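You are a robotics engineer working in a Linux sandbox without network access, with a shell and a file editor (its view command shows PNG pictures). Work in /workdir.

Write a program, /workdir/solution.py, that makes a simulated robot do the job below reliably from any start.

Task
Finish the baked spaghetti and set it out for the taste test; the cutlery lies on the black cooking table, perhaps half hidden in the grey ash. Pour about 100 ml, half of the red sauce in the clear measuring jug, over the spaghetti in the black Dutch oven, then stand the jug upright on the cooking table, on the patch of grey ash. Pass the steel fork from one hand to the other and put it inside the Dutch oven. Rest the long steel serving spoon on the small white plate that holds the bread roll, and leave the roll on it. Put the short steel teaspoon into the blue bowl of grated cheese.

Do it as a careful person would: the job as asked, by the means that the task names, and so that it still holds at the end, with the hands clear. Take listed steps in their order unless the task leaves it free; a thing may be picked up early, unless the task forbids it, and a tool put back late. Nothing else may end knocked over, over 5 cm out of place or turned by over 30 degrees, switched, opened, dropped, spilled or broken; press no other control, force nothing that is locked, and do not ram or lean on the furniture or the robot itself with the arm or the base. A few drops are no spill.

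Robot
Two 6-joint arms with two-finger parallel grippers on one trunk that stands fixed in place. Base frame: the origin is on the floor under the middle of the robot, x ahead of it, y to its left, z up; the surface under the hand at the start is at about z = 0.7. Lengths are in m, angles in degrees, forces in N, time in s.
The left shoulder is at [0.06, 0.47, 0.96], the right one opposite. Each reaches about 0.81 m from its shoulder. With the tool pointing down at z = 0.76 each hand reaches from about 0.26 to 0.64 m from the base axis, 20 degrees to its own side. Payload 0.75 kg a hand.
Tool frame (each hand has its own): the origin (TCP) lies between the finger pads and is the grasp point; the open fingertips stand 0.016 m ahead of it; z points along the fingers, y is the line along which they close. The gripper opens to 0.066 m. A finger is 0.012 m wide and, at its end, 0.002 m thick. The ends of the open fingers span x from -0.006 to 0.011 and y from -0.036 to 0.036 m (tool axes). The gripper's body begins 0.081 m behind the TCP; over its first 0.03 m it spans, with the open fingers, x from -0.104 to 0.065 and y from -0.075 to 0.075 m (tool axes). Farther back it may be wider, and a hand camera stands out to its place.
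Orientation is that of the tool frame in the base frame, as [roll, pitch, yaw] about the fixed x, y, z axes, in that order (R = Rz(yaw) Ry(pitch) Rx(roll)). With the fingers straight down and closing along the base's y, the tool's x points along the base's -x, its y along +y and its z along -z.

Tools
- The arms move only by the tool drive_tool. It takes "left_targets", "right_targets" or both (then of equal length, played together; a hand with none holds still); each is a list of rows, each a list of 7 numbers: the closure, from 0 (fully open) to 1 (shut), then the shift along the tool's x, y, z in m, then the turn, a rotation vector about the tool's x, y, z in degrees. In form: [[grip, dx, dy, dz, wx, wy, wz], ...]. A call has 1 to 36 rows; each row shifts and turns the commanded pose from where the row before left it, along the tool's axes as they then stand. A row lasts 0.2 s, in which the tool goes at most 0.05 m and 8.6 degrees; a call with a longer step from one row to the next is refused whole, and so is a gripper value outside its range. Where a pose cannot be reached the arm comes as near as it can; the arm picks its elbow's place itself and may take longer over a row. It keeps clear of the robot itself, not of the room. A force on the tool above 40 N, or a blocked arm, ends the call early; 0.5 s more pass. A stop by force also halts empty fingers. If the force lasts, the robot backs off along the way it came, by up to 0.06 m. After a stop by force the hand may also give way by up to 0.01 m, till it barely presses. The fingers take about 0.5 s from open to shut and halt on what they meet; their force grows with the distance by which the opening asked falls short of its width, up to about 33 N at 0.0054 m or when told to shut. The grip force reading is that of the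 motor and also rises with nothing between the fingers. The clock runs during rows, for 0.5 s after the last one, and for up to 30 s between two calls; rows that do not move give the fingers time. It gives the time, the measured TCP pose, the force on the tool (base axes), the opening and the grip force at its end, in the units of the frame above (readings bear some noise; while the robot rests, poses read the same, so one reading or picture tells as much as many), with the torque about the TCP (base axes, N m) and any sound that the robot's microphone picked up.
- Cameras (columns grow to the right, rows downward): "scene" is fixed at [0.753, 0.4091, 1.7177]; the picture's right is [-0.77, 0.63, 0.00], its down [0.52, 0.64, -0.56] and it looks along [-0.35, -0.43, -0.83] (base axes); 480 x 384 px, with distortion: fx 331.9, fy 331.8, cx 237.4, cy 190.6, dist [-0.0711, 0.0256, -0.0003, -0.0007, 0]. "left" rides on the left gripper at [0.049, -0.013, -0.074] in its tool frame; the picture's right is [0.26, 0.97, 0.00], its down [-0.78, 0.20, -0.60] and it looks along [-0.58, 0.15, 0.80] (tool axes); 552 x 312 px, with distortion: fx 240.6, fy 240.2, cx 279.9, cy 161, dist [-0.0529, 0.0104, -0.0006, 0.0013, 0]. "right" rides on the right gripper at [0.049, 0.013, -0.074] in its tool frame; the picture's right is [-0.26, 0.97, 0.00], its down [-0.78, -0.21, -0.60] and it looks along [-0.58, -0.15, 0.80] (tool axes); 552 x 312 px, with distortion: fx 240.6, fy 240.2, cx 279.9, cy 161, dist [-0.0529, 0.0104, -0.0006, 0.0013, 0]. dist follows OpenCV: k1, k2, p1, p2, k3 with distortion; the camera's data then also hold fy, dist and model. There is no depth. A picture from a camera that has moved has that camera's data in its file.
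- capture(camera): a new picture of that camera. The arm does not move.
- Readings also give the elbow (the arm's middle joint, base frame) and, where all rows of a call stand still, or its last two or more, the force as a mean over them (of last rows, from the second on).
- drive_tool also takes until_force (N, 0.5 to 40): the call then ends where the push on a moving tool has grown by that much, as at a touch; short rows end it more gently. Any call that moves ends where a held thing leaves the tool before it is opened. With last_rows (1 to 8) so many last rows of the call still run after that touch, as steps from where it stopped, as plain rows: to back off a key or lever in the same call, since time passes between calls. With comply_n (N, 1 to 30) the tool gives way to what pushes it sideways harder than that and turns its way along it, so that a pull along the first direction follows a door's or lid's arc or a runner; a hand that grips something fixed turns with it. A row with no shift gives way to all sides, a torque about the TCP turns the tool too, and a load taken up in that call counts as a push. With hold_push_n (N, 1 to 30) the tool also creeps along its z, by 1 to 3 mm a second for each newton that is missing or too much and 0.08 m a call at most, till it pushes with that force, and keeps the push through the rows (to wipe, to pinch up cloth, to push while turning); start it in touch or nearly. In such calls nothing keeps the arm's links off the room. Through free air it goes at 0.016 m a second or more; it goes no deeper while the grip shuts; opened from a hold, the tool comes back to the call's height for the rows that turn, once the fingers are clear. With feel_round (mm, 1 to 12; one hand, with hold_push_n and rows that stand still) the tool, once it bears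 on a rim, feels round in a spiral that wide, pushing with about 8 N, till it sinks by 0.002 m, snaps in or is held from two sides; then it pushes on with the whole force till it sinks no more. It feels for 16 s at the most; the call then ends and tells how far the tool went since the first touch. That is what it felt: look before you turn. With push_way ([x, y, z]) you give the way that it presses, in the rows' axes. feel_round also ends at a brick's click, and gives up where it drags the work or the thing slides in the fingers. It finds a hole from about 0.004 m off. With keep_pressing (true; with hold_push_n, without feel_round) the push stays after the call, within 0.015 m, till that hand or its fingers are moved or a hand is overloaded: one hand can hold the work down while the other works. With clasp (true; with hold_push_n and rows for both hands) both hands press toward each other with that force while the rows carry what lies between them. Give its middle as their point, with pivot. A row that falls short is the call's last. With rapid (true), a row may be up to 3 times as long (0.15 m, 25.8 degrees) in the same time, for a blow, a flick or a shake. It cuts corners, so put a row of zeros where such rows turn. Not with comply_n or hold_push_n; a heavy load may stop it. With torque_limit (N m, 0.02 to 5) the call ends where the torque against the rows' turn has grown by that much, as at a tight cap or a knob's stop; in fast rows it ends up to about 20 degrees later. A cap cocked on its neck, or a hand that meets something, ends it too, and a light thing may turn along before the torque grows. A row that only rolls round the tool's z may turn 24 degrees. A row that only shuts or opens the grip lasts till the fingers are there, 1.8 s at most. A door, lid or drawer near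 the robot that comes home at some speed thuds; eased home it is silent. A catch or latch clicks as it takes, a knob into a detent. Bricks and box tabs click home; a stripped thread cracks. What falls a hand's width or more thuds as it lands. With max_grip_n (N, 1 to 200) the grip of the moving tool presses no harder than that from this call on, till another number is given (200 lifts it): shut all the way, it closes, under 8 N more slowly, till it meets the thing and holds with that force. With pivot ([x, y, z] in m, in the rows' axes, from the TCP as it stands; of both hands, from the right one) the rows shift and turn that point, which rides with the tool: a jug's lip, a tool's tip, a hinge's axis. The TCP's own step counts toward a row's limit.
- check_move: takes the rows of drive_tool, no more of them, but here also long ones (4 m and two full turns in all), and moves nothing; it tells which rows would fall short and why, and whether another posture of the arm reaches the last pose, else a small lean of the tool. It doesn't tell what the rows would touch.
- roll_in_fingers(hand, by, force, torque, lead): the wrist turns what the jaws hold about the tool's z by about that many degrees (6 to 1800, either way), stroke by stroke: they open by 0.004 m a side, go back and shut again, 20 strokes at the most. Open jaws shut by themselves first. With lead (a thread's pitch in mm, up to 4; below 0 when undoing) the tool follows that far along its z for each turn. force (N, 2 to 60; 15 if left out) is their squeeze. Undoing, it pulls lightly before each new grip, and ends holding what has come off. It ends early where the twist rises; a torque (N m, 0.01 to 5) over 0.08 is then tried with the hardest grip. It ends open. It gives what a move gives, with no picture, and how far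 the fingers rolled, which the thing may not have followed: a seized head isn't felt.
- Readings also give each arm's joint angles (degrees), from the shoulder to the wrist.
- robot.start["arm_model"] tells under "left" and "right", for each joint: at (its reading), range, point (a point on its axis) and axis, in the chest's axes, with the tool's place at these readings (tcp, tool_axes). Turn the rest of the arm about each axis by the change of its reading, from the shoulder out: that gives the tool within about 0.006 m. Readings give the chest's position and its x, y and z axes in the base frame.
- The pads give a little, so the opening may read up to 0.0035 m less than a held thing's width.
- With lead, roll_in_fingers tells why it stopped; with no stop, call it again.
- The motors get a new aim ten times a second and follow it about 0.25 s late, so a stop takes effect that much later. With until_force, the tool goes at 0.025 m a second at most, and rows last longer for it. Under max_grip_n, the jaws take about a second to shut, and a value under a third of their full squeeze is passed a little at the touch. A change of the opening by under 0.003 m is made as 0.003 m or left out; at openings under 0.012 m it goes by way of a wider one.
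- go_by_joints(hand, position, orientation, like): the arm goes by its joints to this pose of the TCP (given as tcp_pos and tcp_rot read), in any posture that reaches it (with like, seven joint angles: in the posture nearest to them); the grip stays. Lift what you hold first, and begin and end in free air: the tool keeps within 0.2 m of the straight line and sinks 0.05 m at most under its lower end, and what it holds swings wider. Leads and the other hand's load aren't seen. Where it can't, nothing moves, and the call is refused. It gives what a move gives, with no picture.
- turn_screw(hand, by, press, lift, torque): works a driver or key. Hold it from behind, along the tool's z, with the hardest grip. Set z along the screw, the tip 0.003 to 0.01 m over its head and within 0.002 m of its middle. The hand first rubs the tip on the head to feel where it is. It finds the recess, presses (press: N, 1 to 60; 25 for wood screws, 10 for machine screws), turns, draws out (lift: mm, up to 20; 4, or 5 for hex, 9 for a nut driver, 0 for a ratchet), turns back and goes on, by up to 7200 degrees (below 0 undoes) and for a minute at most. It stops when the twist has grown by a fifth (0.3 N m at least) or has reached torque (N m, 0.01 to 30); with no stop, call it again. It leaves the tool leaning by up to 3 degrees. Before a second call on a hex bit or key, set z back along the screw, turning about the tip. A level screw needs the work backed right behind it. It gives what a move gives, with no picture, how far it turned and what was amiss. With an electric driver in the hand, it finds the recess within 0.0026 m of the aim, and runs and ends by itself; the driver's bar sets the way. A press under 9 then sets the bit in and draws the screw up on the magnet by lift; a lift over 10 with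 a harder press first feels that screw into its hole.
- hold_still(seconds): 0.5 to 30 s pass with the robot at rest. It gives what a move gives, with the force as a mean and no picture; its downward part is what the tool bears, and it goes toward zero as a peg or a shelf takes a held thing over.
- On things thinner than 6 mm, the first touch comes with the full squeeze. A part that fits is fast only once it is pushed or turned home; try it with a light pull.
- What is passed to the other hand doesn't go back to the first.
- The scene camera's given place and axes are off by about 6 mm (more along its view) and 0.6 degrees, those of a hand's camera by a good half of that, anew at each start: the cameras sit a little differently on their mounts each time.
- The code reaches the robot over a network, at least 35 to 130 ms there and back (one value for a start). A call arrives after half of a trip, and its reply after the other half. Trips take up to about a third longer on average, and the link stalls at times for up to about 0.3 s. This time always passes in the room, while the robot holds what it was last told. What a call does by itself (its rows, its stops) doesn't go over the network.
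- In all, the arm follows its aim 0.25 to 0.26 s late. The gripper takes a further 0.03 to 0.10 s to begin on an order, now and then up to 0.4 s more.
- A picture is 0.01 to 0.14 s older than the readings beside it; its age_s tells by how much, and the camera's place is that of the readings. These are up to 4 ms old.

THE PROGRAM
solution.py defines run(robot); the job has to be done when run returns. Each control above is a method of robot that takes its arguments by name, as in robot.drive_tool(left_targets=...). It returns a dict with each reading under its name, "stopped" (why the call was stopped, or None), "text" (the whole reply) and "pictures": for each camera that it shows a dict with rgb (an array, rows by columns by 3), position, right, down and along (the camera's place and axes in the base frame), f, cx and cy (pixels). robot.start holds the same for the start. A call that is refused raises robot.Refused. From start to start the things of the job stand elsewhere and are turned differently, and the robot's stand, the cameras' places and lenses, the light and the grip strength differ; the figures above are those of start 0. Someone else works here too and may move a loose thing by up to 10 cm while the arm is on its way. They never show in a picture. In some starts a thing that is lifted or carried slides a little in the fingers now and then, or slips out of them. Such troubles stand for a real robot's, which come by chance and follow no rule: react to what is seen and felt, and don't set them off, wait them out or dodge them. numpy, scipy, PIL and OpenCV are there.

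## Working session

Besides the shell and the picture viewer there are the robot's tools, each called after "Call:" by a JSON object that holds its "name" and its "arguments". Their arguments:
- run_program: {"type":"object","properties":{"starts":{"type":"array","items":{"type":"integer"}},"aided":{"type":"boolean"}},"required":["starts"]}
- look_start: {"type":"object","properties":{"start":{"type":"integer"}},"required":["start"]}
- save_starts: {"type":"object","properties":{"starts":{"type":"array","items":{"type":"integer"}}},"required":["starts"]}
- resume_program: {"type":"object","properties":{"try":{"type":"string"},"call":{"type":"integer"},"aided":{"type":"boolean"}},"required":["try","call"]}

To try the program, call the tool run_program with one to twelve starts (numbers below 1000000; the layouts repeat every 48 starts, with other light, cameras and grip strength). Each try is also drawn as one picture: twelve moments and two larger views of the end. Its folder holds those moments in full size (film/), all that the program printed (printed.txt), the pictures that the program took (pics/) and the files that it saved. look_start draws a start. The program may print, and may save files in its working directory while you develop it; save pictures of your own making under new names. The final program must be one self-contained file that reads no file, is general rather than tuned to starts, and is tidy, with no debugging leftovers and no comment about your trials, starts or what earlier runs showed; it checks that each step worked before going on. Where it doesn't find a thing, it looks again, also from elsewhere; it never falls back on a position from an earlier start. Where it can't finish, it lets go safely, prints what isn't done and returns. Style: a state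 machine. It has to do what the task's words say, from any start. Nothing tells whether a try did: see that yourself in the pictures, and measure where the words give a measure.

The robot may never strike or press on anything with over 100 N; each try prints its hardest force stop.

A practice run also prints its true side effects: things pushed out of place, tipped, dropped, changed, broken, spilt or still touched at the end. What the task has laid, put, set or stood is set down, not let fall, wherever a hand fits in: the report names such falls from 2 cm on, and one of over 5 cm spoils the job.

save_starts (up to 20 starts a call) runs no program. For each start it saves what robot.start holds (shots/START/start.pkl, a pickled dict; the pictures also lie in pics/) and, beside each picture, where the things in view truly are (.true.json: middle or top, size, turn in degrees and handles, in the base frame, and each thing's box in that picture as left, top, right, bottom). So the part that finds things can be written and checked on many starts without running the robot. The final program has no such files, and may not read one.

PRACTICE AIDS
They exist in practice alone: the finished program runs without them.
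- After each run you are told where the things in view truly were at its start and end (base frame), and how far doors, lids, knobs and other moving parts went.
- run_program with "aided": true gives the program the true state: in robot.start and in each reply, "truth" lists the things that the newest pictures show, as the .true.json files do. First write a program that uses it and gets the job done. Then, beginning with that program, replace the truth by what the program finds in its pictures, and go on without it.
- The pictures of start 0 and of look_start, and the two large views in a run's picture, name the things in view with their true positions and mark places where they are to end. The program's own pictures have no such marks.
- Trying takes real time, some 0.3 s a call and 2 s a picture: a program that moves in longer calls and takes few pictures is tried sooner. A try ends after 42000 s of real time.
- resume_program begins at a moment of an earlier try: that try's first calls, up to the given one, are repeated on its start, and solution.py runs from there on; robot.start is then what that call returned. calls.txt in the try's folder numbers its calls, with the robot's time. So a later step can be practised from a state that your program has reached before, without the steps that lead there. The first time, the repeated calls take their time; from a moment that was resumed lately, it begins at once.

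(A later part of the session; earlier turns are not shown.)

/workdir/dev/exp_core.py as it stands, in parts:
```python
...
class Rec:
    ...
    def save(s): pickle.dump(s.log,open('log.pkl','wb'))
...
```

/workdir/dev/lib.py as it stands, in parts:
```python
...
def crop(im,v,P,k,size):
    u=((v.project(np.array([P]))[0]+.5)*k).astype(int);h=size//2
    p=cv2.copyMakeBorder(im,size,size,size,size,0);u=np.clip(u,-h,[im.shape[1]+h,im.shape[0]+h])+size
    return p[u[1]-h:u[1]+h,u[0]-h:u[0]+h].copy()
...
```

Call:
{"name": "run_program", "arguments": {"starts": [145,150,154,159,164,168,173,177,182,186,190,195], "aided": false}}

```text
start 145: the program ran to its end; ended at 459 s after 206 calls; force stops 0; side effects: none; picture: runs/034_start145/film.png
truly, at the start (base frame, m): measuring jug middle [0.315, -0.03, 0.772], turned 180.0 degrees; dutch oven middle [0.453, -0.32, 0.777], turned -13.0 degrees; cooking table coal spot top [0.45, 0.18, 0.7], turned -90.0 degrees; fork middle [0.325, 0.357, 0.711], turned -18.0 degrees; serving spoon middle [0.482, 0.125, 0.711], turned 179.0 degrees; bread plate middle [0.53, 0.0, 0.71], turned -90.0 degrees; teaspoon middle [0.309, 0.205, 0.707], turned 178.0 degrees; parmesan bowl middle [0.584, 0.226, 0.728], turned -89.0 degrees; cheesy meatball middle [0.324, -0.282, 0.799]; wire bail middle [0.477, -0.228, 0.835], turned to -0.0 degrees (shut 0.0, open 90.0); baked spaghetti serving middle [0.376, -0.24, 0.767]; baked spaghetti serving middle [0.422, -0.213, 0.769]; plain meatball middle [0.317, -0.314, 0.791]; baked spaghetti serving middle [0.345, -0.289, 0.769]; baked spaghetti serving middle [0.476, -0.213, 0.768]; cheesy meatball middle [0.331, -0.349, 0.801]
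truly, at the end (base frame, m): measuring jug middle [0.434, 0.183, 0.772], turned 178.0 degrees; dutch oven middle [0.453, -0.32, 0.777], turned -13.0 degrees; cooking table coal spot top [0.45, 0.18, 0.7], turned -90.0 degrees; fork middle [0.442, -0.315, 0.797], turned 179.0 degrees; serving spoon middle [0.515, -0.046, 0.726], turned 135.0 degrees; bread plate middle [0.53, 0.0, 0.71], turned -90.0 degrees; teaspoon middle [0.559, 0.251, 0.75], turned -46.0 degrees; parmesan bowl middle [0.584, 0.226, 0.728], turned -89.0 degrees; cheesy meatball middle [0.331, -0.349, 0.801]; cheesy meatball middle [0.337, -0.383, 0.792]; plain meatball middle [0.317, -0.314, 0.791]; cheesy meatball middle [0.436, -0.448, 0.786]; baked spaghetti serving middle [0.37, -0.392, 0.765]; cheesy meatball middle [0.324, -0.282, 0.799]; baked spaghetti serving middle [0.34, -0.34, 0.768]; baked spaghetti serving middle [0.432, -0.425, 0.768]
truly, parts that move: wire bail turns from 0 (shut) to 90 (open) degrees: -0 at the start, -0 to -0 on the way, -0 at the end
MAKE_ROOM: the serving spoon is not where it was
The job is done.

start 150: the program ran to its end; ended at 429 s after 193 calls; force stops 0; side effects: none; picture: runs/034_start150/film.png
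truly, at the start (base frame, m): measuring jug middle [0.377, -0.023, 0.772], turned -173.0 degrees; dutch oven middle [0.495, -0.391, 0.777], turned 8.0 degrees; cooking table coal spot top [0.5, 0.18, 0.7], turned -90.0 degrees; fork middle [0.41, 0.33, 0.711], turned 0.0 degrees; serving spoon middle [0.46, 0.11, 0.711], turned 0.0 degrees; bread plate middle [0.58, 0.0, 0.71], turned -90.0 degrees; teaspoon middle [0.458, 0.273, 0.707], turned 165.0 degrees; parmesan bowl middle [0.62, 0.28, 0.728], turned -154.0 degrees; wire bail middle [0.484, -0.296, 0.835], turned to -0.0 degrees (shut 0.0, open 90.0); baked spaghetti serving middle [0.427, -0.302, 0.769]; baked spaghetti serving middle [0.477, -0.283, 0.768]; cheesy meatball middle [0.535, -0.27, 0.79]; baked spaghetti serving middle [0.394, -0.344, 0.767]; cheesy meatball middle [0.36, -0.402, 0.799]; baked spaghetti serving middle [0.541, -0.291, 0.763]; baked spaghetti serving middle [0.468, -0.356, 0.77]
truly, at the end (base frame, m): measuring jug middle [0.524, 0.214, 0.772], turned 93.0 degrees; dutch oven middle [0.495, -0.391, 0.777], turned 8.0 degrees; cooking table coal spot top [0.5, 0.18, 0.7], turned -90.0 degrees; fork middle [0.478, -0.391, 0.794], turned -179.0 degrees; serving spoon middle [0.526, -0.002, 0.725], turned -60.0 degrees; bread plate middle [0.58, 0.0, 0.71], turned -90.0 degrees; teaspoon middle [0.639, 0.256, 0.749], turned 119.0 degrees; parmesan bowl middle [0.62, 0.28, 0.728], turned -154.0 degrees; cheesy meatball middle [0.361, -0.402, 0.799]; cheesy meatball middle [0.392, -0.463, 0.801]; plain meatball middle [0.366, -0.434, 0.791]; cheesy meatball middle [0.41, -0.492, 0.792]; baked spaghetti serving middle [0.397, -0.451, 0.768]; baked spaghetti serving middle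 [0.384, -0.401, 0.769]; baked spaghetti serving middle [0.444, -0.488, 0.765]; baked spaghetti serving middle [0.394, -0.344, 0.767]
truly, parts that move: wire bail turns from 0 (shut) to 90 (open) degrees: -0 at the start, -0 to -0 on the way, -0 at the end
MAKE_ROOM: the teaspoon is not where it was
The job is done.

start 154: the program ran to its end; ended at 424 s after 210 calls; force stops 2, the hardest at 40 N; side effects: none; picture: runs/034_start154/film.png
truly, at the start (base frame, m): measuring jug middle [0.366, 0.042, 0.772], turned 179.0 degrees; dutch oven middle [0.502, -0.236, 0.777], turned 5.0 degrees; cooking table coal spot top [0.5, 0.23, 0.7], turned -90.0 degrees; fork middle [0.374, 0.401, 0.711], turned -42.0 degrees; serving spoon middle [0.46, 0.16, 0.711], turned 0.0 degrees; bread plate middle [0.58, 0.05, 0.71], turned -90.0 degrees; teaspoon middle [0.381, 0.26, 0.707], turned 166.0 degrees; parmesan bowl middle [0.575, 0.384, 0.728], turned -27.0 degrees; wire bail middle [0.497, -0.141, 0.835], turned to -0.0 degrees (shut 0.0, open 90.0); cheesy meatball middle [0.367, -0.239, 0.799]; baked spaghetti serving middle [0.439, -0.143, 0.769]; baked spaghetti serving middle [0.404, -0.183, 0.767]; plain meatball middle [0.37, -0.272, 0.791]; baked spaghetti serving middle [0.39, -0.239, 0.769]; baked spaghetti serving middle [0.491, -0.127, 0.768]; baked spaghetti serving middle [0.477, -0.199, 0.77]
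truly, at the end (base frame, m): measuring jug middle [0.518, 0.275, 0.772], turned 119.0 degrees; dutch oven middle [0.502, -0.236, 0.777], turned 4.0 degrees; cooking table coal spot top [0.5, 0.23, 0.7], turned -90.0 degrees; fork middle [0.488, -0.236, 0.794], turned 179.0 degrees; serving spoon middle [0.541, 0.076, 0.726], turned 30.0 degrees; bread plate middle [0.58, 0.05, 0.71], turned -90.0 degrees; teaspoon middle [0.589, 0.356, 0.75], turned 122.0 degrees; parmesan bowl middle [0.575, 0.384, 0.728], turned -27.0 degrees; cheesy meatball middle [0.395, -0.301, 0.801]; cheesy meatball middle [0.411, -0.332, 0.792]; plain meatball middle [0.37, -0.272, 0.791]; cheesy meatball middle [0.367, -0.239, 0.799]; baked spaghetti serving middle [0.445, -0.329, 0.765]; baked spaghetti serving middle [0.4, -0.29, 0.768]; cheesy meatball middle [0.525, -0.363, 0.786]
truly, parts that move: wire bail turns from 0 (shut) to 90 (open) degrees: -0 at the start, -0 to -0 on the way, -0 at the end
POUR: the jug has slipped out of the right hand
LAY_CUTLERY: the left arm was stopped in row 16 (left hand): the force on the tool passed its limit at 40 N (the readings are from after the stop); the commanded pose is now the measured one
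The job is done.

start 159: the program ran to its end; ended at 473 s after 213 calls; force stops 0; side effects: none; picture: runs/034_start159/film.png
truly, at the start (base frame, m): measuring jug middle [0.265, -0.03, 0.772], turned 180.0 degrees; dutch oven middle [0.412, -0.376, 0.777], turned -29.0 degrees; cooking table coal spot top [0.4, 0.18, 0.7], turned -90.0 degrees; fork middle [0.33, 0.386, 0.711], turned 0.0 degrees; serving spoon middle [0.36, 0.11, 0.711], turned 0.0 degrees; bread plate middle [0.48, 0.0, 0.71], turned -90.0 degrees; teaspoon middle [0.39, 0.226, 0.707], turned 98.0 degrees; parmesan bowl middle [0.498, 0.259, 0.728], turned -113.0 degrees; cheesy meatball middle [0.362, -0.495, 0.786]; cheesy meatball middle [0.466, -0.48, 0.787]; baked spaghetti serving middle [0.413, -0.421, 0.77]; baked spaghetti serving middle [0.364, -0.472, 0.768]; wire bail middle [0.46, -0.293, 0.835], turned to -0.0 degrees (shut 0.0, open 90.0); cheesy meatball middle [0.287, -0.372, 0.801]; cheesy meatball middle [0.284, -0.407, 0.792]; baked spaghetti serving middle [0.459, -0.471, 0.766]
truly, at the end (base frame, m): measuring jug middle [0.31, 0.191, 0.772], turned -148.0 degrees; dutch oven middle [0.412, -0.376, 0.777], turned -29.0 degrees; cooking table coal spot top [0.4, 0.18, 0.7], turned -90.0 degrees; fork middle [0.405, -0.373, 0.798], turned 180.0 degrees; serving spoon middle [0.435, -0.022, 0.725], turned 90.0 degrees; bread plate middle [0.48, 0.0, 0.71], turned -90.0 degrees; teaspoon middle [0.468, 0.245, 0.75], turned 28.0 degrees; parmesan bowl middle [0.498, 0.259, 0.728], turned -113.0 degrees; cheesy meatball middle [0.287, -0.372, 0.801]; cheesy meatball middle [0.284, -0.407, 0.792]; cheesy meatball middle [0.362,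 -0.495, 0.786]; plain meatball middle [0.282, -0.334, 0.791]; baked spaghetti serving middle [0.314, -0.423, 0.765]; cheesy meatball middle [0.297, -0.305, 0.799]; baked spaghetti serving middle [0.364, -0.472, 0.768]; baked spaghetti serving middle [0.298, -0.366, 0.768]
truly, parts that move: wire bail turns from 0 (shut) to 90 (open) degrees: -0 at the start, -0 to -0 on the way, -0 at the end
MAKE_ROOM: the teaspoon is not where it was
The job is done.

start 164: the program ran to its end; ended at 616 s after 295 calls; force stops 0; side effects: none; picture: runs/034_start164/film.png
truly, at the start (base frame, m): measuring jug middle [0.315, 0.02, 0.772], turned 180.0 degrees; dutch oven middle [0.428, -0.26, 0.777], turned 4.0 degrees; cooking table coal spot top [0.45, 0.23, 0.7], turned -90.0 degrees; fork middle [0.338, 0.426, 0.711], turned -9.0 degrees; serving spoon middle [0.41, 0.16, 0.711], turned 0.0 degrees; bread plate middle [0.53, 0.05, 0.71], turned -90.0 degrees; teaspoon middle [0.39, 0.278, 0.707], turned 73.0 degrees; parmesan bowl middle [0.585, 0.314, 0.728], turned -138.0 degrees; wire bail middle [0.424, -0.165, 0.835], turned to -0.0 degrees (shut 0.0, open 90.0); baked spaghetti serving middle [0.367, -0.167, 0.769]; cheesy meatball middle [0.293, -0.262, 0.799]; baked spaghetti serving middle [0.331, -0.206, 0.767]; baked spaghetti serving middle [0.418, -0.151, 0.768]; cheesy meatball middle [0.476, -0.143, 0.79]; baked spaghetti serving middle [0.403, -0.223, 0.77]; baked spaghetti serving middle [0.316, -0.262, 0.769]
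truly, at the end (base frame, m): measuring jug middle [0.456, 0.269, 0.772], turned -31.0 degrees; dutch oven middle [0.428, -0.26, 0.777], turned 4.0 degrees; cooking table coal spot top [0.45, 0.23, 0.7], turned -90.0 degrees; fork middle [0.418, -0.265, 0.798], turned -180.0 degrees; serving spoon middle [0.479, 0.05, 0.725], turned -61.0 degrees; bread plate middle [0.53, 0.05, 0.71], turned -90.0 degrees; teaspoon middle [0.564, 0.335, 0.749], turned -45.0 degrees; parmesan bowl middle [0.585, 0.314, 0.728], turned -138.0 degrees; cheesy meatball middle [0.32, -0.324, 0.801]; cheesy meatball middle [0.336, -0.355, 0.792]; plain meatball middle [0.296, -0.294, 0.791]; cheesy meatball middle [0.293, -0.262, 0.799]; baked spaghetti serving middle [0.37, -0.353, 0.765]; cheesy meatball middle [0.449, -0.387, 0.786]; baked spaghetti serving middle [0.326, -0.313, 0.768]; baked spaghetti serving middle [0.439, -0.367, 0.768]
truly, parts that move: wire bail turns from 0 (shut) to 90 (open) degrees: -0 at the start, -0 to -0 on the way, -0 at the end
MAKE_ROOM: the serving spoon is not where it was
MAKE_ROOM: the serving spoon has slipped out of the left hand
TAKE_JUG: the right hand did not get hold of the jug
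TAKE_JUG: the right arm cannot reach there
TAKE_JUG: the right hand did not get hold of the jug
TAKE_JUG: the right hand did not get hold of the jug
TAKE_JUG: the right hand did not get hold of the jug
TAKE_JUG: the jug is not where it was
The job is done.

start 168: the program ran to its end; ended at 362 s after 167 calls; force stops 0; side effects: none; picture: runs/034_start168/film.png
truly, at the start (base frame, m): measuring jug middle [0.315, -0.08, 0.772], turned 180.0 degrees; dutch oven middle [0.423, -0.418, 0.777], turned -107.0 degrees; cooking table coal spot top [0.45, 0.13, 0.7], turned -90.0 degrees; fork middle [0.36, 0.28, 0.711], turned 0.0 degrees; serving spoon middle [0.41, 0.06, 0.711], turned 0.0 degrees; bread plate middle [0.53, -0.05, 0.71], turned -90.0 degrees; teaspoon middle [0.389, 0.182, 0.707], turned 116.0 degrees; parmesan bowl middle [0.57, 0.254, 0.728], turned -68.0 degrees; cheesy meatball middle [0.402, -0.295, 0.801]; cheesy meatball middle [0.368, -0.299, 0.792]; plain meatball middle [0.438, -0.283, 0.791]; cheesy meatball middle [0.47, -0.292, 0.799]; baked spaghetti serving middle [0.41, -0.304, 0.768]; baked spaghetti serving middle [0.357, -0.331, 0.765]; baked spaghetti serving middle [0.461, -0.313, 0.769]; cheesy meatball middle [0.297, -0.392, 0.786]
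truly, at the end (base frame, m): measuring jug middle [0.47, 0.167, 0.772], turned 96.0 degrees; dutch oven middle [0.423, -0.418, 0.777], turned -107.0 degrees; cooking table coal spot top [0.45, 0.13, 0.7], turned -90.0 degrees; fork middle [0.424, -0.413, 0.797], turned 162.0 degrees; serving spoon middle [0.482, -0.067, 0.726], turned -46.0 degrees; bread plate middle [0.53, -0.05, 0.71], turned -90.0 degrees; teaspoon middle [0.578, 0.221, 0.75], turned 104.0 degrees; parmesan bowl middle [0.57, 0.254, 0.728], turned -68.0 degrees; cheesy meatball middle [0.331, -0.491, 0.787]; cheesy meatball middle [0.297, -0.392, 0.786]; plain meatball middle [0.383, -0.535, 0.787]; baked spaghetti serving middle [0.339, -0.483, 0.766]; baked spaghetti serving middle [0.319, -0.39, 0.768]; baked spaghetti serving middle [0.379, -0.427, 0.77]; wire bail middle [0.513, -0.449, 0.835], turned to -0.0 degrees (shut 0.0, open 90.0); cheesy meatball middle [0.368, -0.299, 0.792]
truly, parts that move: wire bail turns from 0 (shut) to 90 (open) degrees: -0 at the start, -0 to -0 on the way, -0 at the end
The job is done.

start 173: the program ran to its end; ended at 563 s after 260 calls; force stops 0; side effects: none; picture: runs/034_start173/film.png
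truly, at the start (base frame, m): measuring jug middle [0.315, 0.02, 0.772], turned 180.0 degrees; dutch oven middle [0.384, -0.304, 0.777], turned -89.0 degrees; cooking table coal spot top [0.45, 0.23, 0.7], turned -90.0 degrees; fork middle [0.374, 0.415, 0.711], turned 147.0 degrees; serving spoon middle [0.41, 0.16, 0.711], turned 0.0 degrees; bread plate middle [0.53, 0.05, 0.71], turned -90.0 degrees; teaspoon middle [0.314, 0.276, 0.707], turned 168.0 degrees; parmesan bowl middle [0.566, 0.281, 0.728], turned -10.0 degrees; cheesy meatball middle [0.325, -0.193, 0.801]; plain meatball middle [0.356, -0.171, 0.791]; cheesy meatball middle [0.389, -0.169, 0.799]; cheesy meatball middle [0.294, -0.208, 0.792]; baked spaghetti serving middle [0.336, -0.199, 0.768]; baked spaghetti serving middle [0.387, -0.192, 0.769]; baked spaghetti serving middle [0.294, -0.242, 0.765]; baked spaghetti serving middle [0.361, -0.266, 0.771]
truly, at the end (base frame, m): measuring jug middle [0.36, 0.247, 0.772], turned 180.0 degrees; dutch oven middle [0.384, -0.304, 0.777], turned -89.0 degrees; cooking table coal spot top [0.45, 0.23, 0.7], turned -90.0 degrees; fork middle [0.375, -0.299, 0.796], turned 179.0 degrees; serving spoon middle [0.493, 0.056, 0.721], turned 90.0 degrees; bread plate middle [0.526, 0.036, 0.71], turned -106.0 degrees; teaspoon middle [0.583, 0.306, 0.749], turned -119.0 degrees; parmesan bowl middle [0.566, 0.281, 0.728], turned -10.0 degrees; cheesy meatball middle [0.32, -0.402, 0.787]; plain meatball middle [0.383, -0.427, 0.787]; cheesy meatball middle [0.256, -0.319, 0.786]; baked spaghetti serving middle [0.324, -0.392, 0.766]; baked spaghetti serving middle [0.345, -0.327, 0.77]; baked spaghetti serving middle [0.411, -0.409, 0.765]; wire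 bail middle [0.479, -0.305, 0.835], turned to -0.0 degrees (shut 0.0, open 90.0); baked spaghetti serving middle [0.277, -0.31, 0.768]
truly, parts that move: wire bail turns from 0 (shut) to 90 (open) degrees: -0 at the start, -0 to -0 on the way, -0 at the end
MAKE_ROOM: the teaspoon has slipped out of the left hand
LAY_CUTLERY: the serving spoon has slipped out of the left hand
LAY_CUTLERY: the serving spoon has slipped out of the left hand
LAY_CUTLERY: the teaspoon is not where it was
The job is done.

start 177: the program ran to its end; ended at 419 s after 212 calls; force stops 0; side effects: none; picture: runs/034_start177/film.png
truly, at the start (base frame, m): measuring jug middle [0.372, 0.006, 0.772], turned 102.0 degrees; dutch oven middle [0.488, -0.37, 0.777], turned -85.0 degrees; cooking table coal spot top [0.5, 0.18, 0.7], turned -90.0 degrees; fork middle [0.395, 0.39, 0.711], turned -172.0 degrees; serving spoon middle [0.448, 0.17, 0.711], turned -9.0 degrees; bread plate middle [0.58, 0.0, 0.71], turned -90.0 degrees; teaspoon middle [0.38, 0.265, 0.707], turned 0.0 degrees; parmesan bowl middle [0.628, 0.36, 0.728], turned -85.0 degrees; cheesy meatball middle [0.421, -0.264, 0.801]; cheesy meatball middle [0.482, -0.235, 0.799]; baked spaghetti serving middle [0.432, -0.269, 0.768]; baked spaghetti serving middle [0.394, -0.315, 0.765]; baked spaghetti serving middle [0.483, -0.258, 0.769]; baked spaghetti serving middle [0.462, -0.333, 0.771]; cheesy meatball middle [0.362, -0.395, 0.786]; baked spaghetti serving middle [0.539, -0.271, 0.767]
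truly, at the end (base frame, m): measuring jug middle [0.512, 0.257, 0.772], turned 168.0 degrees; dutch oven middle [0.488, -0.37, 0.777], turned -85.0 degrees; cooking table coal spot top [0.5, 0.18, 0.7], turned -90.0 degrees; fork middle [0.478, -0.377, 0.798], turned 80.0 degrees; serving spoon middle [0.53, 0.016, 0.724], turned -75.0 degrees; bread plate middle [0.58, 0.0, 0.71], turned -90.0 degrees; teaspoon middle [0.605, 0.39, 0.751], turned -68.0 degrees; parmesan bowl middle [0.628, 0.36, 0.728], turned -85.0 degrees; cheesy meatball middle [0.362, -0.395, 0.786]; cheesy meatball middle [0.432, -0.473, 0.787]; baked spaghetti serving middle [0.382, -0.384, 0.768]; baked spaghetti serving middle [0.435, -0.462, 0.766]; cheesy meatball middle [0.391, -0.281, 0.792]; baked spaghetti serving middle [0.452, -0.395, 0.77]; plain meatball middle [0.496, -0.493, 0.787]; cheesy meatball middle [0.421, -0.264, 0.801]
truly, parts that move: wire bail turns from 0 (shut) to 90 (open) degrees: -0 at the start, -0 to -0 on the way, -0 at the end
The job is done.

start 182: the program ran to its end; ended at 598 s after 283 calls; force stops 0; side effects: none; picture: runs/034_start182/film.png
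truly, at the start (base frame, m): measuring jug middle [0.315, -0.03, 0.772], turned 180.0 degrees; dutch oven middle [0.448, -0.279, 0.777], turned -90.0 degrees; cooking table coal spot top [0.45, 0.18, 0.7], turned -90.0 degrees; fork middle [0.381, 0.358, 0.711], turned 158.0 degrees; serving spoon middle [0.41, 0.11, 0.711], turned 0.0 degrees; bread plate middle [0.53, 0.0, 0.71], turned -90.0 degrees; teaspoon middle [0.407, 0.212, 0.707], turned 145.0 degrees; parmesan bowl middle [0.574, 0.238, 0.728], turned 179.0 degrees; cheesy meatball middle [0.392, -0.168, 0.802]; cheesy meatball middle [0.36, -0.182, 0.793]; plain meatball middle [0.423, -0.145, 0.791]; cheesy meatball middle [0.456, -0.145, 0.8]; baked spaghetti serving middle [0.403, -0.174, 0.768]; baked spaghetti serving middle [0.36, -0.216, 0.765]; baked spaghetti serving middle [0.454, -0.167, 0.769]; cheesy meatball middle [0.32, -0.292, 0.787]
truly, at the end (base frame, m): measuring jug middle [0.456, 0.198, 0.772], turned -26.0 degrees; dutch oven middle [0.448, -0.279, 0.777], turned -90.0 degrees; cooking table coal spot top [0.45, 0.18, 0.7], turned -90.0 degrees; fork middle [0.451, -0.276, 0.796], turned 178.0 degrees; serving spoon middle [0.487, -0.028, 0.725], turned -30.0 degrees; bread plate middle [0.53, 0.0, 0.71], turned -90.0 degrees; teaspoon middle [0.581, 0.205, 0.75], turned 107.0 degrees; parmesan bowl middle [0.574, 0.238, 0.728], turned 179.0 degrees; cheesy meatball middle [0.383, -0.376, 0.787]; cheesy meatball middle [0.32, -0.292, 0.787]; plain meatball middle [0.449, -0.398, 0.788]; baked spaghetti serving middle [0.387, -0.366, 0.766]; baked spaghetti serving middle [0.341, -0.283, 0.768]; baked spaghetti serving middle [0.41, -0.301, 0.77]; baked spaghetti serving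 middle [0.474, -0.385, 0.765]; baked spaghetti serving middle [0.469, -0.323, 0.767]
truly, parts that move: wire bail turns from 0 (shut) to 90 (open) degrees: -0 at the start, -0 to -0 on the way, -0 at the end
MAKE_ROOM: the teaspoon is not where it was
TAKE_JUG: the right hand did not get hold of the jug
TAKE_JUG: the right hand did not get hold of the jug
TAKE_JUG: the right hand did not get hold of the jug
TAKE_JUG: the jug is not where it was
The job is done.

start 186: the program ran to its end; ended at 384 s after 178 calls; force stops 1, the hardest at 40 N; side effects: none; picture: runs/034_start186/film.png
truly, at the start (base frame, m): measuring jug middle [0.385, -0.014, 0.772], turned -163.0 degrees; dutch oven middle [0.52, -0.34, 0.777], turned 84.0 degrees; cooking table coal spot top [0.5, 0.18, 0.7], turned -90.0 degrees; fork middle [0.431, 0.323, 0.711], turned 172.0 degrees; serving spoon middle [0.495, 0.179, 0.711], turned 175.0 degrees; bread plate middle [0.58, 0.0, 0.71], turned -90.0 degrees; teaspoon middle [0.38, 0.265, 0.707], turned 0.0 degrees; parmesan bowl middle [0.636, 0.317, 0.728], turned -127.0 degrees; cheesy meatball middle [0.412, -0.273, 0.79]; wire bail middle [0.425, -0.328, 0.835], turned to -0.0 degrees (shut 0.0, open 90.0); baked spaghetti serving middle [0.433, -0.272, 0.763]; plain meatball middle [0.536, -0.218, 0.787]; baked spaghetti serving middle [0.505, -0.233, 0.765]; baked spaghetti serving middle [0.411, -0.332, 0.768]; baked spaghetti serving middle [0.504, -0.295, 0.767]; baked spaghetti serving middle [0.418, -0.385, 0.769]
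truly, at the end (base frame, m): measuring jug middle [0.51, 0.158, 0.772], turned -151.0 degrees; dutch oven middle [0.52, -0.34, 0.777], turned 84.0 degrees; cooking table coal spot top [0.5, 0.18, 0.7], turned -90.0 degrees; fork middle [0.515, -0.341, 0.796], turned 177.0 degrees; serving spoon middle [0.562, -0.045, 0.726], turned 134.0 degrees; bread plate middle [0.58, 0.0, 0.71], turned -90.0 degrees; teaspoon middle [0.609, 0.293, 0.751], turned 43.0 degrees; parmesan bowl middle [0.636, 0.317, 0.728], turned -127.0 degrees; wire bail middle [0.425, -0.328, 0.835], turned to -0.0 degrees (shut 0.0, open 90.0); baked spaghetti serving middle [0.418, -0.385, 0.769]; cheesy meatball middle [0.499, -0.473, 0.799]; baked spaghetti serving middle [0.451, -0.427, 0.767]; baked spaghetti serving middle [0.411, -0.332, 0.768]; cheesy meatball middle [0.412, -0.273, 0.79]; plain meatball middle [0.532, -0.476, 0.791]; baked spaghetti serving middle [0.504, -0.451, 0.769]
truly, parts that move: wire bail turns from 0 (shut) to 90 (open) degrees: -0 at the start, -0 to -0 on the way, -0 at the end
The job is done.

start 190: the program ran to its end; ended at 354 s after 176 calls; force stops 0; side effects: none; picture: runs/034_start190/film.png
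truly, at the start (base frame, m): measuring jug middle [0.365, 0.02, 0.772], turned 180.0 degrees; dutch oven middle [0.495, -0.263, 0.777], turned -83.0 degrees; cooking table coal spot top [0.5, 0.23, 0.7], turned -90.0 degrees; fork middle [0.407, 0.423, 0.711], turned -177.0 degrees; serving spoon middle [0.414, 0.223, 0.711], turned 167.0 degrees; bread plate middle [0.58, 0.05, 0.71], turned -90.0 degrees; teaspoon middle [0.38, 0.315, 0.707], turned 0.0 degrees; parmesan bowl middle [0.617, 0.369, 0.728], turned -46.0 degrees; cheesy meatball middle [0.425, -0.159, 0.801]; cheesy meatball middle [0.395, -0.177, 0.792]; plain meatball middle [0.453, -0.133, 0.791]; cheesy meatball middle [0.486, -0.128, 0.799]; baked spaghetti serving middle [0.437, -0.164, 0.768]; baked spaghetti serving middle [0.399, -0.211, 0.765]; cheesy meatball middle [0.369, -0.291, 0.786]; baked spaghetti serving middle [0.487, -0.151, 0.769]
truly, at the end (base frame, m): measuring jug middle [0.527, 0.285, 0.772], turned 118.0 degrees; dutch oven middle [0.495, -0.263, 0.777], turned -83.0 degrees; cooking table coal spot top [0.5, 0.23, 0.7], turned -90.0 degrees; fork middle [0.508, -0.26, 0.795], turned 177.0 degrees; serving spoon middle [0.567, 0.005, 0.726], turned 135.0 degrees; bread plate middle [0.58, 0.05, 0.71], turned -90.0 degrees; teaspoon middle [0.636, 0.339, 0.751], turned 119.0 degrees; parmesan bowl middle [0.617, 0.369, 0.728], turned -46.0 degrees; cheesy meatball middle [0.442, -0.367, 0.787]; cheesy meatball middle [0.369, -0.291, 0.786]; baked spaghetti serving middle [0.445, -0.356, 0.766]; baked spaghetti serving middle [0.389, -0.28, 0.768]; plain meatball middle [0.507, -0.386, 0.787]; baked spaghetti serving middle [0.459, -0.289, 0.77]
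truly, parts that move: wire bail turns from 0 (shut) to 90 (open) degrees: -0 at the start, -0 to -0 on the way, -0 at the end
LAY_CUTLERY: the serving spoon is not where it was
The job is done.

start 195: the program ran to its end; ended at 380 s after 184 calls; force stops 0; side effects: none; picture: runs/034_start195/film.png
truly, at the start (base frame, m): measuring jug middle [0.315, -0.03, 0.772], turned 180.0 degrees; dutch oven middle [0.452, -0.331, 0.777], turned 165.0 degrees; cooking table coal spot top [0.45, 0.18, 0.7], turned -90.0 degrees; fork middle [0.425, 0.31, 0.711], turned 85.0 degrees; serving spoon middle [0.41, 0.11, 0.711], turned 0.0 degrees; bread plate middle [0.53, 0.0, 0.71], turned -90.0 degrees; teaspoon middle [0.303, 0.242, 0.707], turned 30.0 degrees; parmesan bowl middle [0.531, 0.299, 0.728], turned -92.0 degrees; cheesy meatball middle [0.376, -0.242, 0.787]; cheesy meatball middle [0.473, -0.204, 0.786]; plain meatball middle [0.334, -0.295, 0.787]; baked spaghetti serving middle [0.385, -0.249, 0.766]; baked spaghetti serving middle [0.476, -0.227, 0.768]; baked spaghetti serving middle [0.441, -0.288, 0.77]; baked spaghetti serving middle [0.344, -0.328, 0.765]; baked spaghetti serving middle [0.405, -0.339, 0.767]
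truly, at the end (base frame, m): measuring jug middle [0.491, 0.204, 0.772], turned 3.0 degrees; dutch oven middle [0.452, -0.331, 0.777], turned 165.0 degrees; cooking table coal spot top [0.45, 0.18, 0.7], turned -90.0 degrees; fork middle [0.447, -0.343, 0.797], turned -179.0 degrees; serving spoon middle [0.488, -0.024, 0.725], turned -29.0 degrees; bread plate middle [0.53, 0.0, 0.71], turned -90.0 degrees; teaspoon middle [0.539, 0.264, 0.75], turned 105.0 degrees; parmesan bowl middle [0.531, 0.299, 0.728], turned -92.0 degrees; wire bail middle [0.425, -0.422, 0.835], turned to -0.0 degrees (shut 0.0, open 90.0); cheesy meatball middle [0.368, -0.426, 0.79]; baked spaghetti serving middle [0.37, -0.405, 0.763]; plain meatball middle [0.334, -0.295, 0.787]; baked spaghetti serving middle [0.426, -0.437, 0.768]; baked spaghetti serving middle [0.344, -0.328, 0.765]; baked spaghetti serving middle [0.405, -0.339, 0.767]; baked spaghetti serving middle [0.463, -0.374, 0.77]
truly, parts that move: wire bail turns from 0 (shut) to 90 (open) degrees: -0 at the start, -0 to -0 on the way, -0 at the end
The job is done.
```

```bash
cd /workdir && ls runs/034_start154 runs/034_start154/film && ls runs/034_start154/pics | wc -l && ls runs/034_start154/pics | tail -12 && cmp solution.py dev/final_034.py && echo same
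```

```text
runs/034_start154:
calls.txt
film
film.png
pics
printed.txt
solution.py

runs/034_start154/film:
00_0s.png
01_29s.png
02_48s.png
03_73s.png
04_103s.png
05_134s.png
06_159s.png
07_196s.png
08_248s.png
09_312s.png
10_358s.png
11_424s.png
126
224_left.json
224_left.png
226_left.json
226_left.png
228_left.json
228_left.png
231_left.json
231_left.png
239_left.json
239_left.png
246_left.json
246_left.png
same
```

View /workdir/runs/034_start154/film.png

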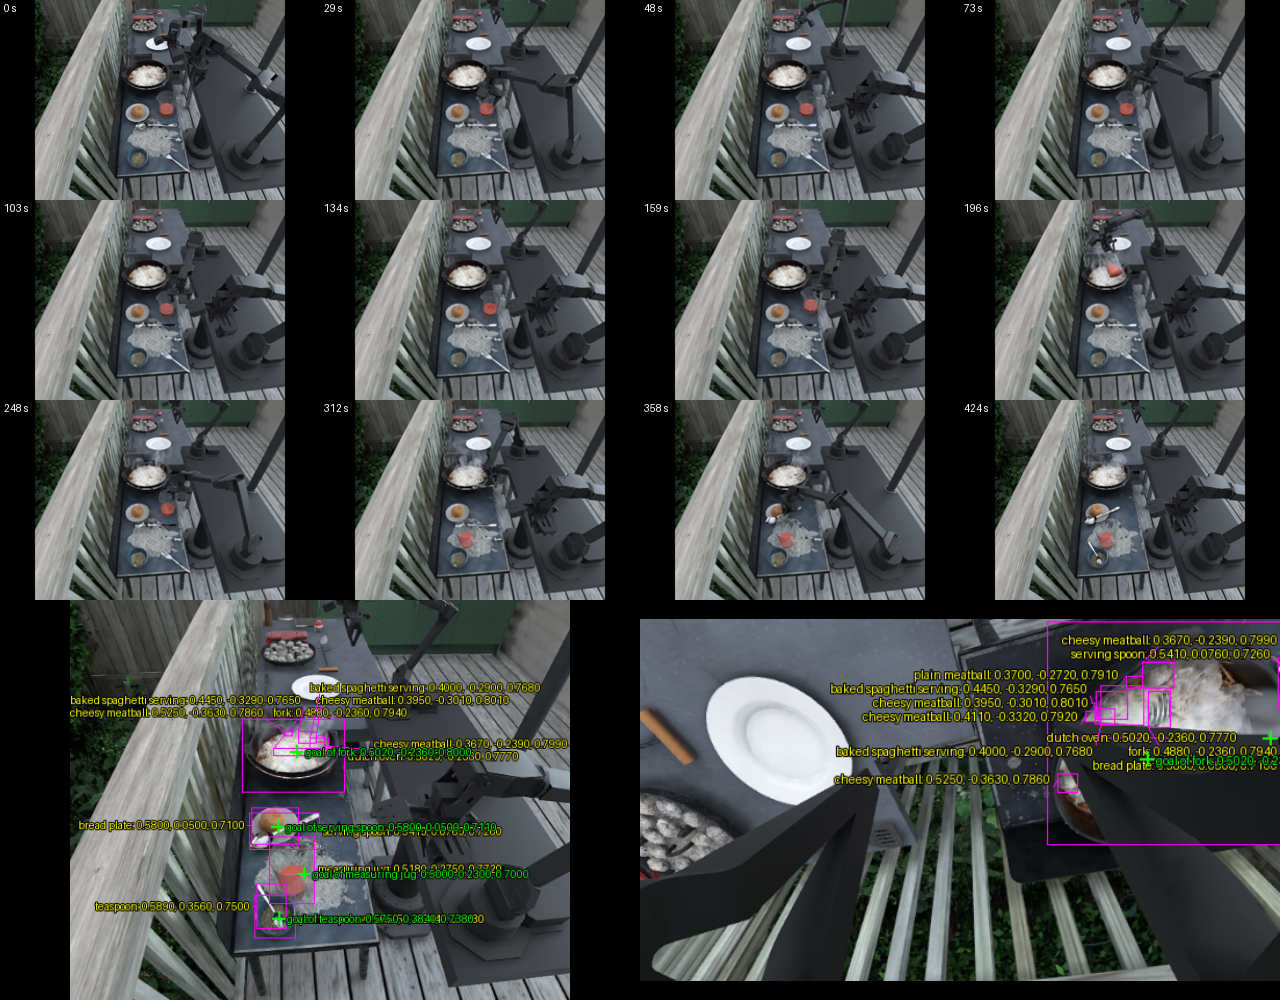

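```bash
cd /workdir && python3 - <<'P'
from PIL import Image, ImageDraw
import glob
S=[145,150,154,159,164,168,173,177,182,186,190,195]
ims=[]
for s in S:
    f=sorted(glob.glob(f'runs/034_start{s}/film/*.png'))[-1]
    im=Image.open(f).convert('RGB'); print(s,im.size,end='; ')
    w,h=im.size
    c=im.crop((int(w*.24),int(h*.22),int(w*.72),int(h*.95)))
    c=c.resize((400,int(400*c.size[1]/c.size[0])),Image.LANCZOS)
    ImageDraw.Draw(c).text((4,4),str(s),fill=(255,255,0))
    ims.append(c)
W,H=ims[0].size
M=Image.new('RGB',(W*4,H*3))
for i,c in enumerate(ims): M.paste(c,((i%4)*W,(i//4)*H))
M.save('dev/v.png')
P
cat src/h_sauce.py; cat runs/034_start154/pics/246_left.json; echo; sed -n 85,135p runs/034_start154/calls.txt | cut -c1-150
```

```text
145 (640, 400); 150 (640, 400); 154 (640, 400); 159 (640, 400); 164 (640, 400); 168 (640, 400); 173 (640, 400); 177 (640, 400); 182 (640, 400); 186 (640, 400); 190 (640, 400); 195 (640, 400); 

# ------------------------------------------------------------------ measuring the sauce

class Gauge:
    """Measures the sauce in the held jug by fitting its outline in the pictures of the hand's camera.

    The unknowns are the shift and the turn of the jug in the hand, and the volume (ml).
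    """

    SPOUT, WEIR = np.array([-0.0715, 0.0, 0.145]), np.array([-0.063, 0.0, 0.145])
    HEIGHTS = np.linspace(SAUCE_BOTTOM, 0.145, 141)
    SPREAD = np.r_[0.004, 0.004, 0.006, np.radians([2.0, 2.0, 1.0]), 200.0]
    SLIDE = np.array([0, 0.005, 0.01, 0, 0, 0])
    POINT_WEIGHT = 0.35

    def __init__(self, grip, volume):
        self.in_hand = inverse(grip) @ shift(0, 0, 0.1)
        self.state = np.r_[np.zeros(6), volume]

    @property
    def volume(self):
        return self.state[-1]

    @property
    def grip(self):
        return inverse(self.jug_in_hand(self.state))

    def jug_in_hand(self, state):
        return nudged(self.in_hand, state[:6]) @ shift(0, 0, -0.1)

    @classmethod
    def volume_under(cls, up, level):
        """The volume inside the jug below a plane, which is given in the jug's frame."""
        radii = sauce_radius(cls.HEIGHTS)
        chord = np.clip((level - up[2] * cls.HEIGHTS) / (max(np.hypot(up[0], up[1]), 0.02) * radii), -1, 1)
        areas = radii ** 2 * (np.arccos(-chord) + chord * np.sqrt(1 - chord ** 2))
        return (areas[1:] + areas[:-1]).sum() / 2 * (cls.HEIGHTS[1] - cls.HEIGHTS[0]) * 1e6

    @classmethod
    def tilt_for(cls, volume):
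        """The tilt at which the jug keeps just this volume."""
        def kept(tilt):
            up = turn("y", tilt)[:3, 2]
            return cls.volume_under(up, up @ cls.WEIR)
        return optimize.brentq(lambda tilt: kept(tilt) - np.clip(volume, 5, 900), 0, 89)

    def body(self, up, volume):
        """Points on the edges of the sauce, in the jug's frame."""
        level = optimize.brentq(lambda level: self.volume_under(up, level) - np.clip(volume, 5, 900), -0.1, 0.2)
        depth, radius = level - up[2] * SAUCE_BOTTOM, sauce_radius(SAUCE_BOTTOM)
        wet = np.degrees(np.arccos(np.clip(-depth / max(np.hypot(up[0], up[1]) * radius, 1e-6), -1, 1)))
        outward = heading(bearing(-up) + np.linspace(-wet, wet, 61))
        foot, wall = radius * outward + SAUCE_BOTTOM * UP, UP + SAUCE_FLARE * outward
        rise = np.clip((level - foot @ up) / np.maximum(wall @ up, 1e-3), 0, self.HEIGHTS[-1])
        return np.vstack([foot, foot + rise[:, None] * wall])

    def outline(self, view, state):
        """The corners of the sauce's outline as slopes of the camera's rays, and the sides' outward normals."""
        jug = view.true_tool @ self.jug_in_hand(state)
        points = view.local(carry(jug, self.body(jug[2, :3], state[-1])))
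        slopes = points[:, :2] / points[:, 2:]
        corners = slopes[cv2.convexHull(slopes.astype(np.float32), returnPoints=False)[:, 0]]
        return corners, unit(np.roll(corners, -1, 0) - corners) @ [[0, -1], [1, 0]]

    def border(self, view, state, reach):
        """Where the red ends in the picture, sought within `reach` pixels across the expected outline,
        and at how many places it goes on beyond that."""
        corners, _ = self.outline(view, state)
        points, tangents = resampled(np.vstack([corners, corners[:1]]), 4 / view.K[0, 0])
        offsets = np.arange(-reach - 2, reach + 2.1, 0.5) / view.K[0, 0]
        lines = points[:, None] + offsets[:, None] * (tangents @ [[0, -1], [1, 0]])[:, None]
        pixels = view.to_pixels(np.dstack([lines, np.ones(lines.shape[:2])]))
        red = pick(cv2.GaussianBlur(view.rgb.astype(np.float32) @ np.float32([1, -2, 1]), (0, 0), 0.8), pixels)
        clear = pick(view.open_view, pixels) > 0.99
        drop = (red[:, :-6] - red[:, 6:]) * (clear[:, :-6] & clear[:, 6:])
        best = drop.argmax(1)
        weight = np.maximum(drop - 0.6 * drop.max(1, keepdims=True), 0) * (np.abs(np.arange(drop.shape[1]) - best[:, None]) < 6)
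        found = (weight[..., None] * lines[:, 3:-3]).sum(1) / (weight.sum(1)[:, None] + 1e-9)
        full, seen = np.percentile(red[:, :4], 75), clear.mean(1) > 0.8
        return found[seen & (drop.max(1) > 0.2 * full)], (seen & (red.min(1) > 0.5 * full)).sum()

    def fit(self, views, state):
        """The unknowns that suit pictures of the sauce, from a guess at them, and the least length of outline (pixels)
        that fits in one of the pictures, less the length that cuts through the red."""
        def misses(state, borders):
            parts = []
            for view, border in zip(views, borders):
                corners, normals = self.outline(view, state)
                parts.append((border @ normals.T - (corners * normals).sum(1)).max(1) * view.K[0, 0])
            return parts

        def residuals(state, borders, scale):
            miss = np.concatenate(misses(state, borders))
            softened = np.sign(miss) * scale * np.sqrt(np.log1p((miss / scale) ** 2))
            return np.r_[self.POINT_WEIGHT * softened, (state - self.state) / self.SPREAD]

        for reach in (20, 12, 6, 3):
            borders, cuts = zip(*(self.border(view, state, reach) for view in views))
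            state = optimize.least_squares(residuals, state, args=(borders, reach / 3), x_scale=self.SPREAD, max_nfev=15).x
        return state, 4 * min((np.abs(miss) < 1).sum() - cut for miss, cut in zip(misses(state, borders), cuts))

    def read(self, views, least):
        """Measures the sauce in pictures of one and the same volume; tells whether at least so much of its outline fits."""
        guesses = [np.r_[self.state[:6] + slid * self.SLIDE, share * self.volume] for slid in (0, 1) for share in (1.3, 1.0, 0.75, 0.5)]
        state, length = max((self.fit(views, guess) for guess in guesses), key=lambda fit: fit[1])
        if length >= least:
            self.state = state
        return length >= least
{"position": [0.5893, 0.4286, 0.9311], "right": [-0.6739, -0.7142, 0.1892], "down": [-0.7259, 0.6878, 0.0106], "along": [-0.1377, -0.1302, -0.9818], "f": 240.6, "cx": 279.9, "cy": 161.0, "fy": 240.2, "dist": [-0.0529, 0.0104, -0.0006, 0.0013, 0], "model": "radial", "age_s": 0.029}
85 190.8 s drive_tool
86 192.1 s hold_still
87 192.2 s capture
88 196.3 s drive_tool
89 201.6 s drive_tool
90 205.7 s hold_still
91 209.2 s drive_tool
92 210.6 s hold_still
93 210.6 s capture
94 215.9 s drive_tool
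95 223.6 s drive_tool
96 223.6 s capture
97 225.3 s drive_tool
98 227.3 s drive_tool
99 229.1 s drive_tool
100 231.2 s drive_tool
101 235.9 s drive_tool
102 239.7 s drive_tool
103 239.8 s capture
104 241.7 s drive_tool
105 241.7 s capture
106 243.8 s drive_tool
107 243.8 s capture
108 245.6 s drive_tool
109 245.7 s capture
110 247.3 s drive_tool
111 248.5 s drive_tool
112 249.6 s drive_tool
113 250.6 s drive_tool
114 252.7 s drive_tool
115 257.7 s drive_tool
116 257.8 s capture
117 259.4 s drive_tool
118 261.6 s drive_tool
119 262.5 s drive_tool
120 264.7 s drive_tool
121 264.7 s capture
122 270.8 s drive_tool
123 270.8 s capture
124 272.8 s drive_tool
125 272.8 s capture
126 274.6 s drive_tool
127 274.6 s capture
128 275.7 s drive_tool
129 277.9 s drive_tool
130 284.0 s drive_tool
131 284.0 s capture
132 290.4 s drive_tool
133 290.4 s capture
134 291.8 s drive_tool
135 291.9 s capture
```

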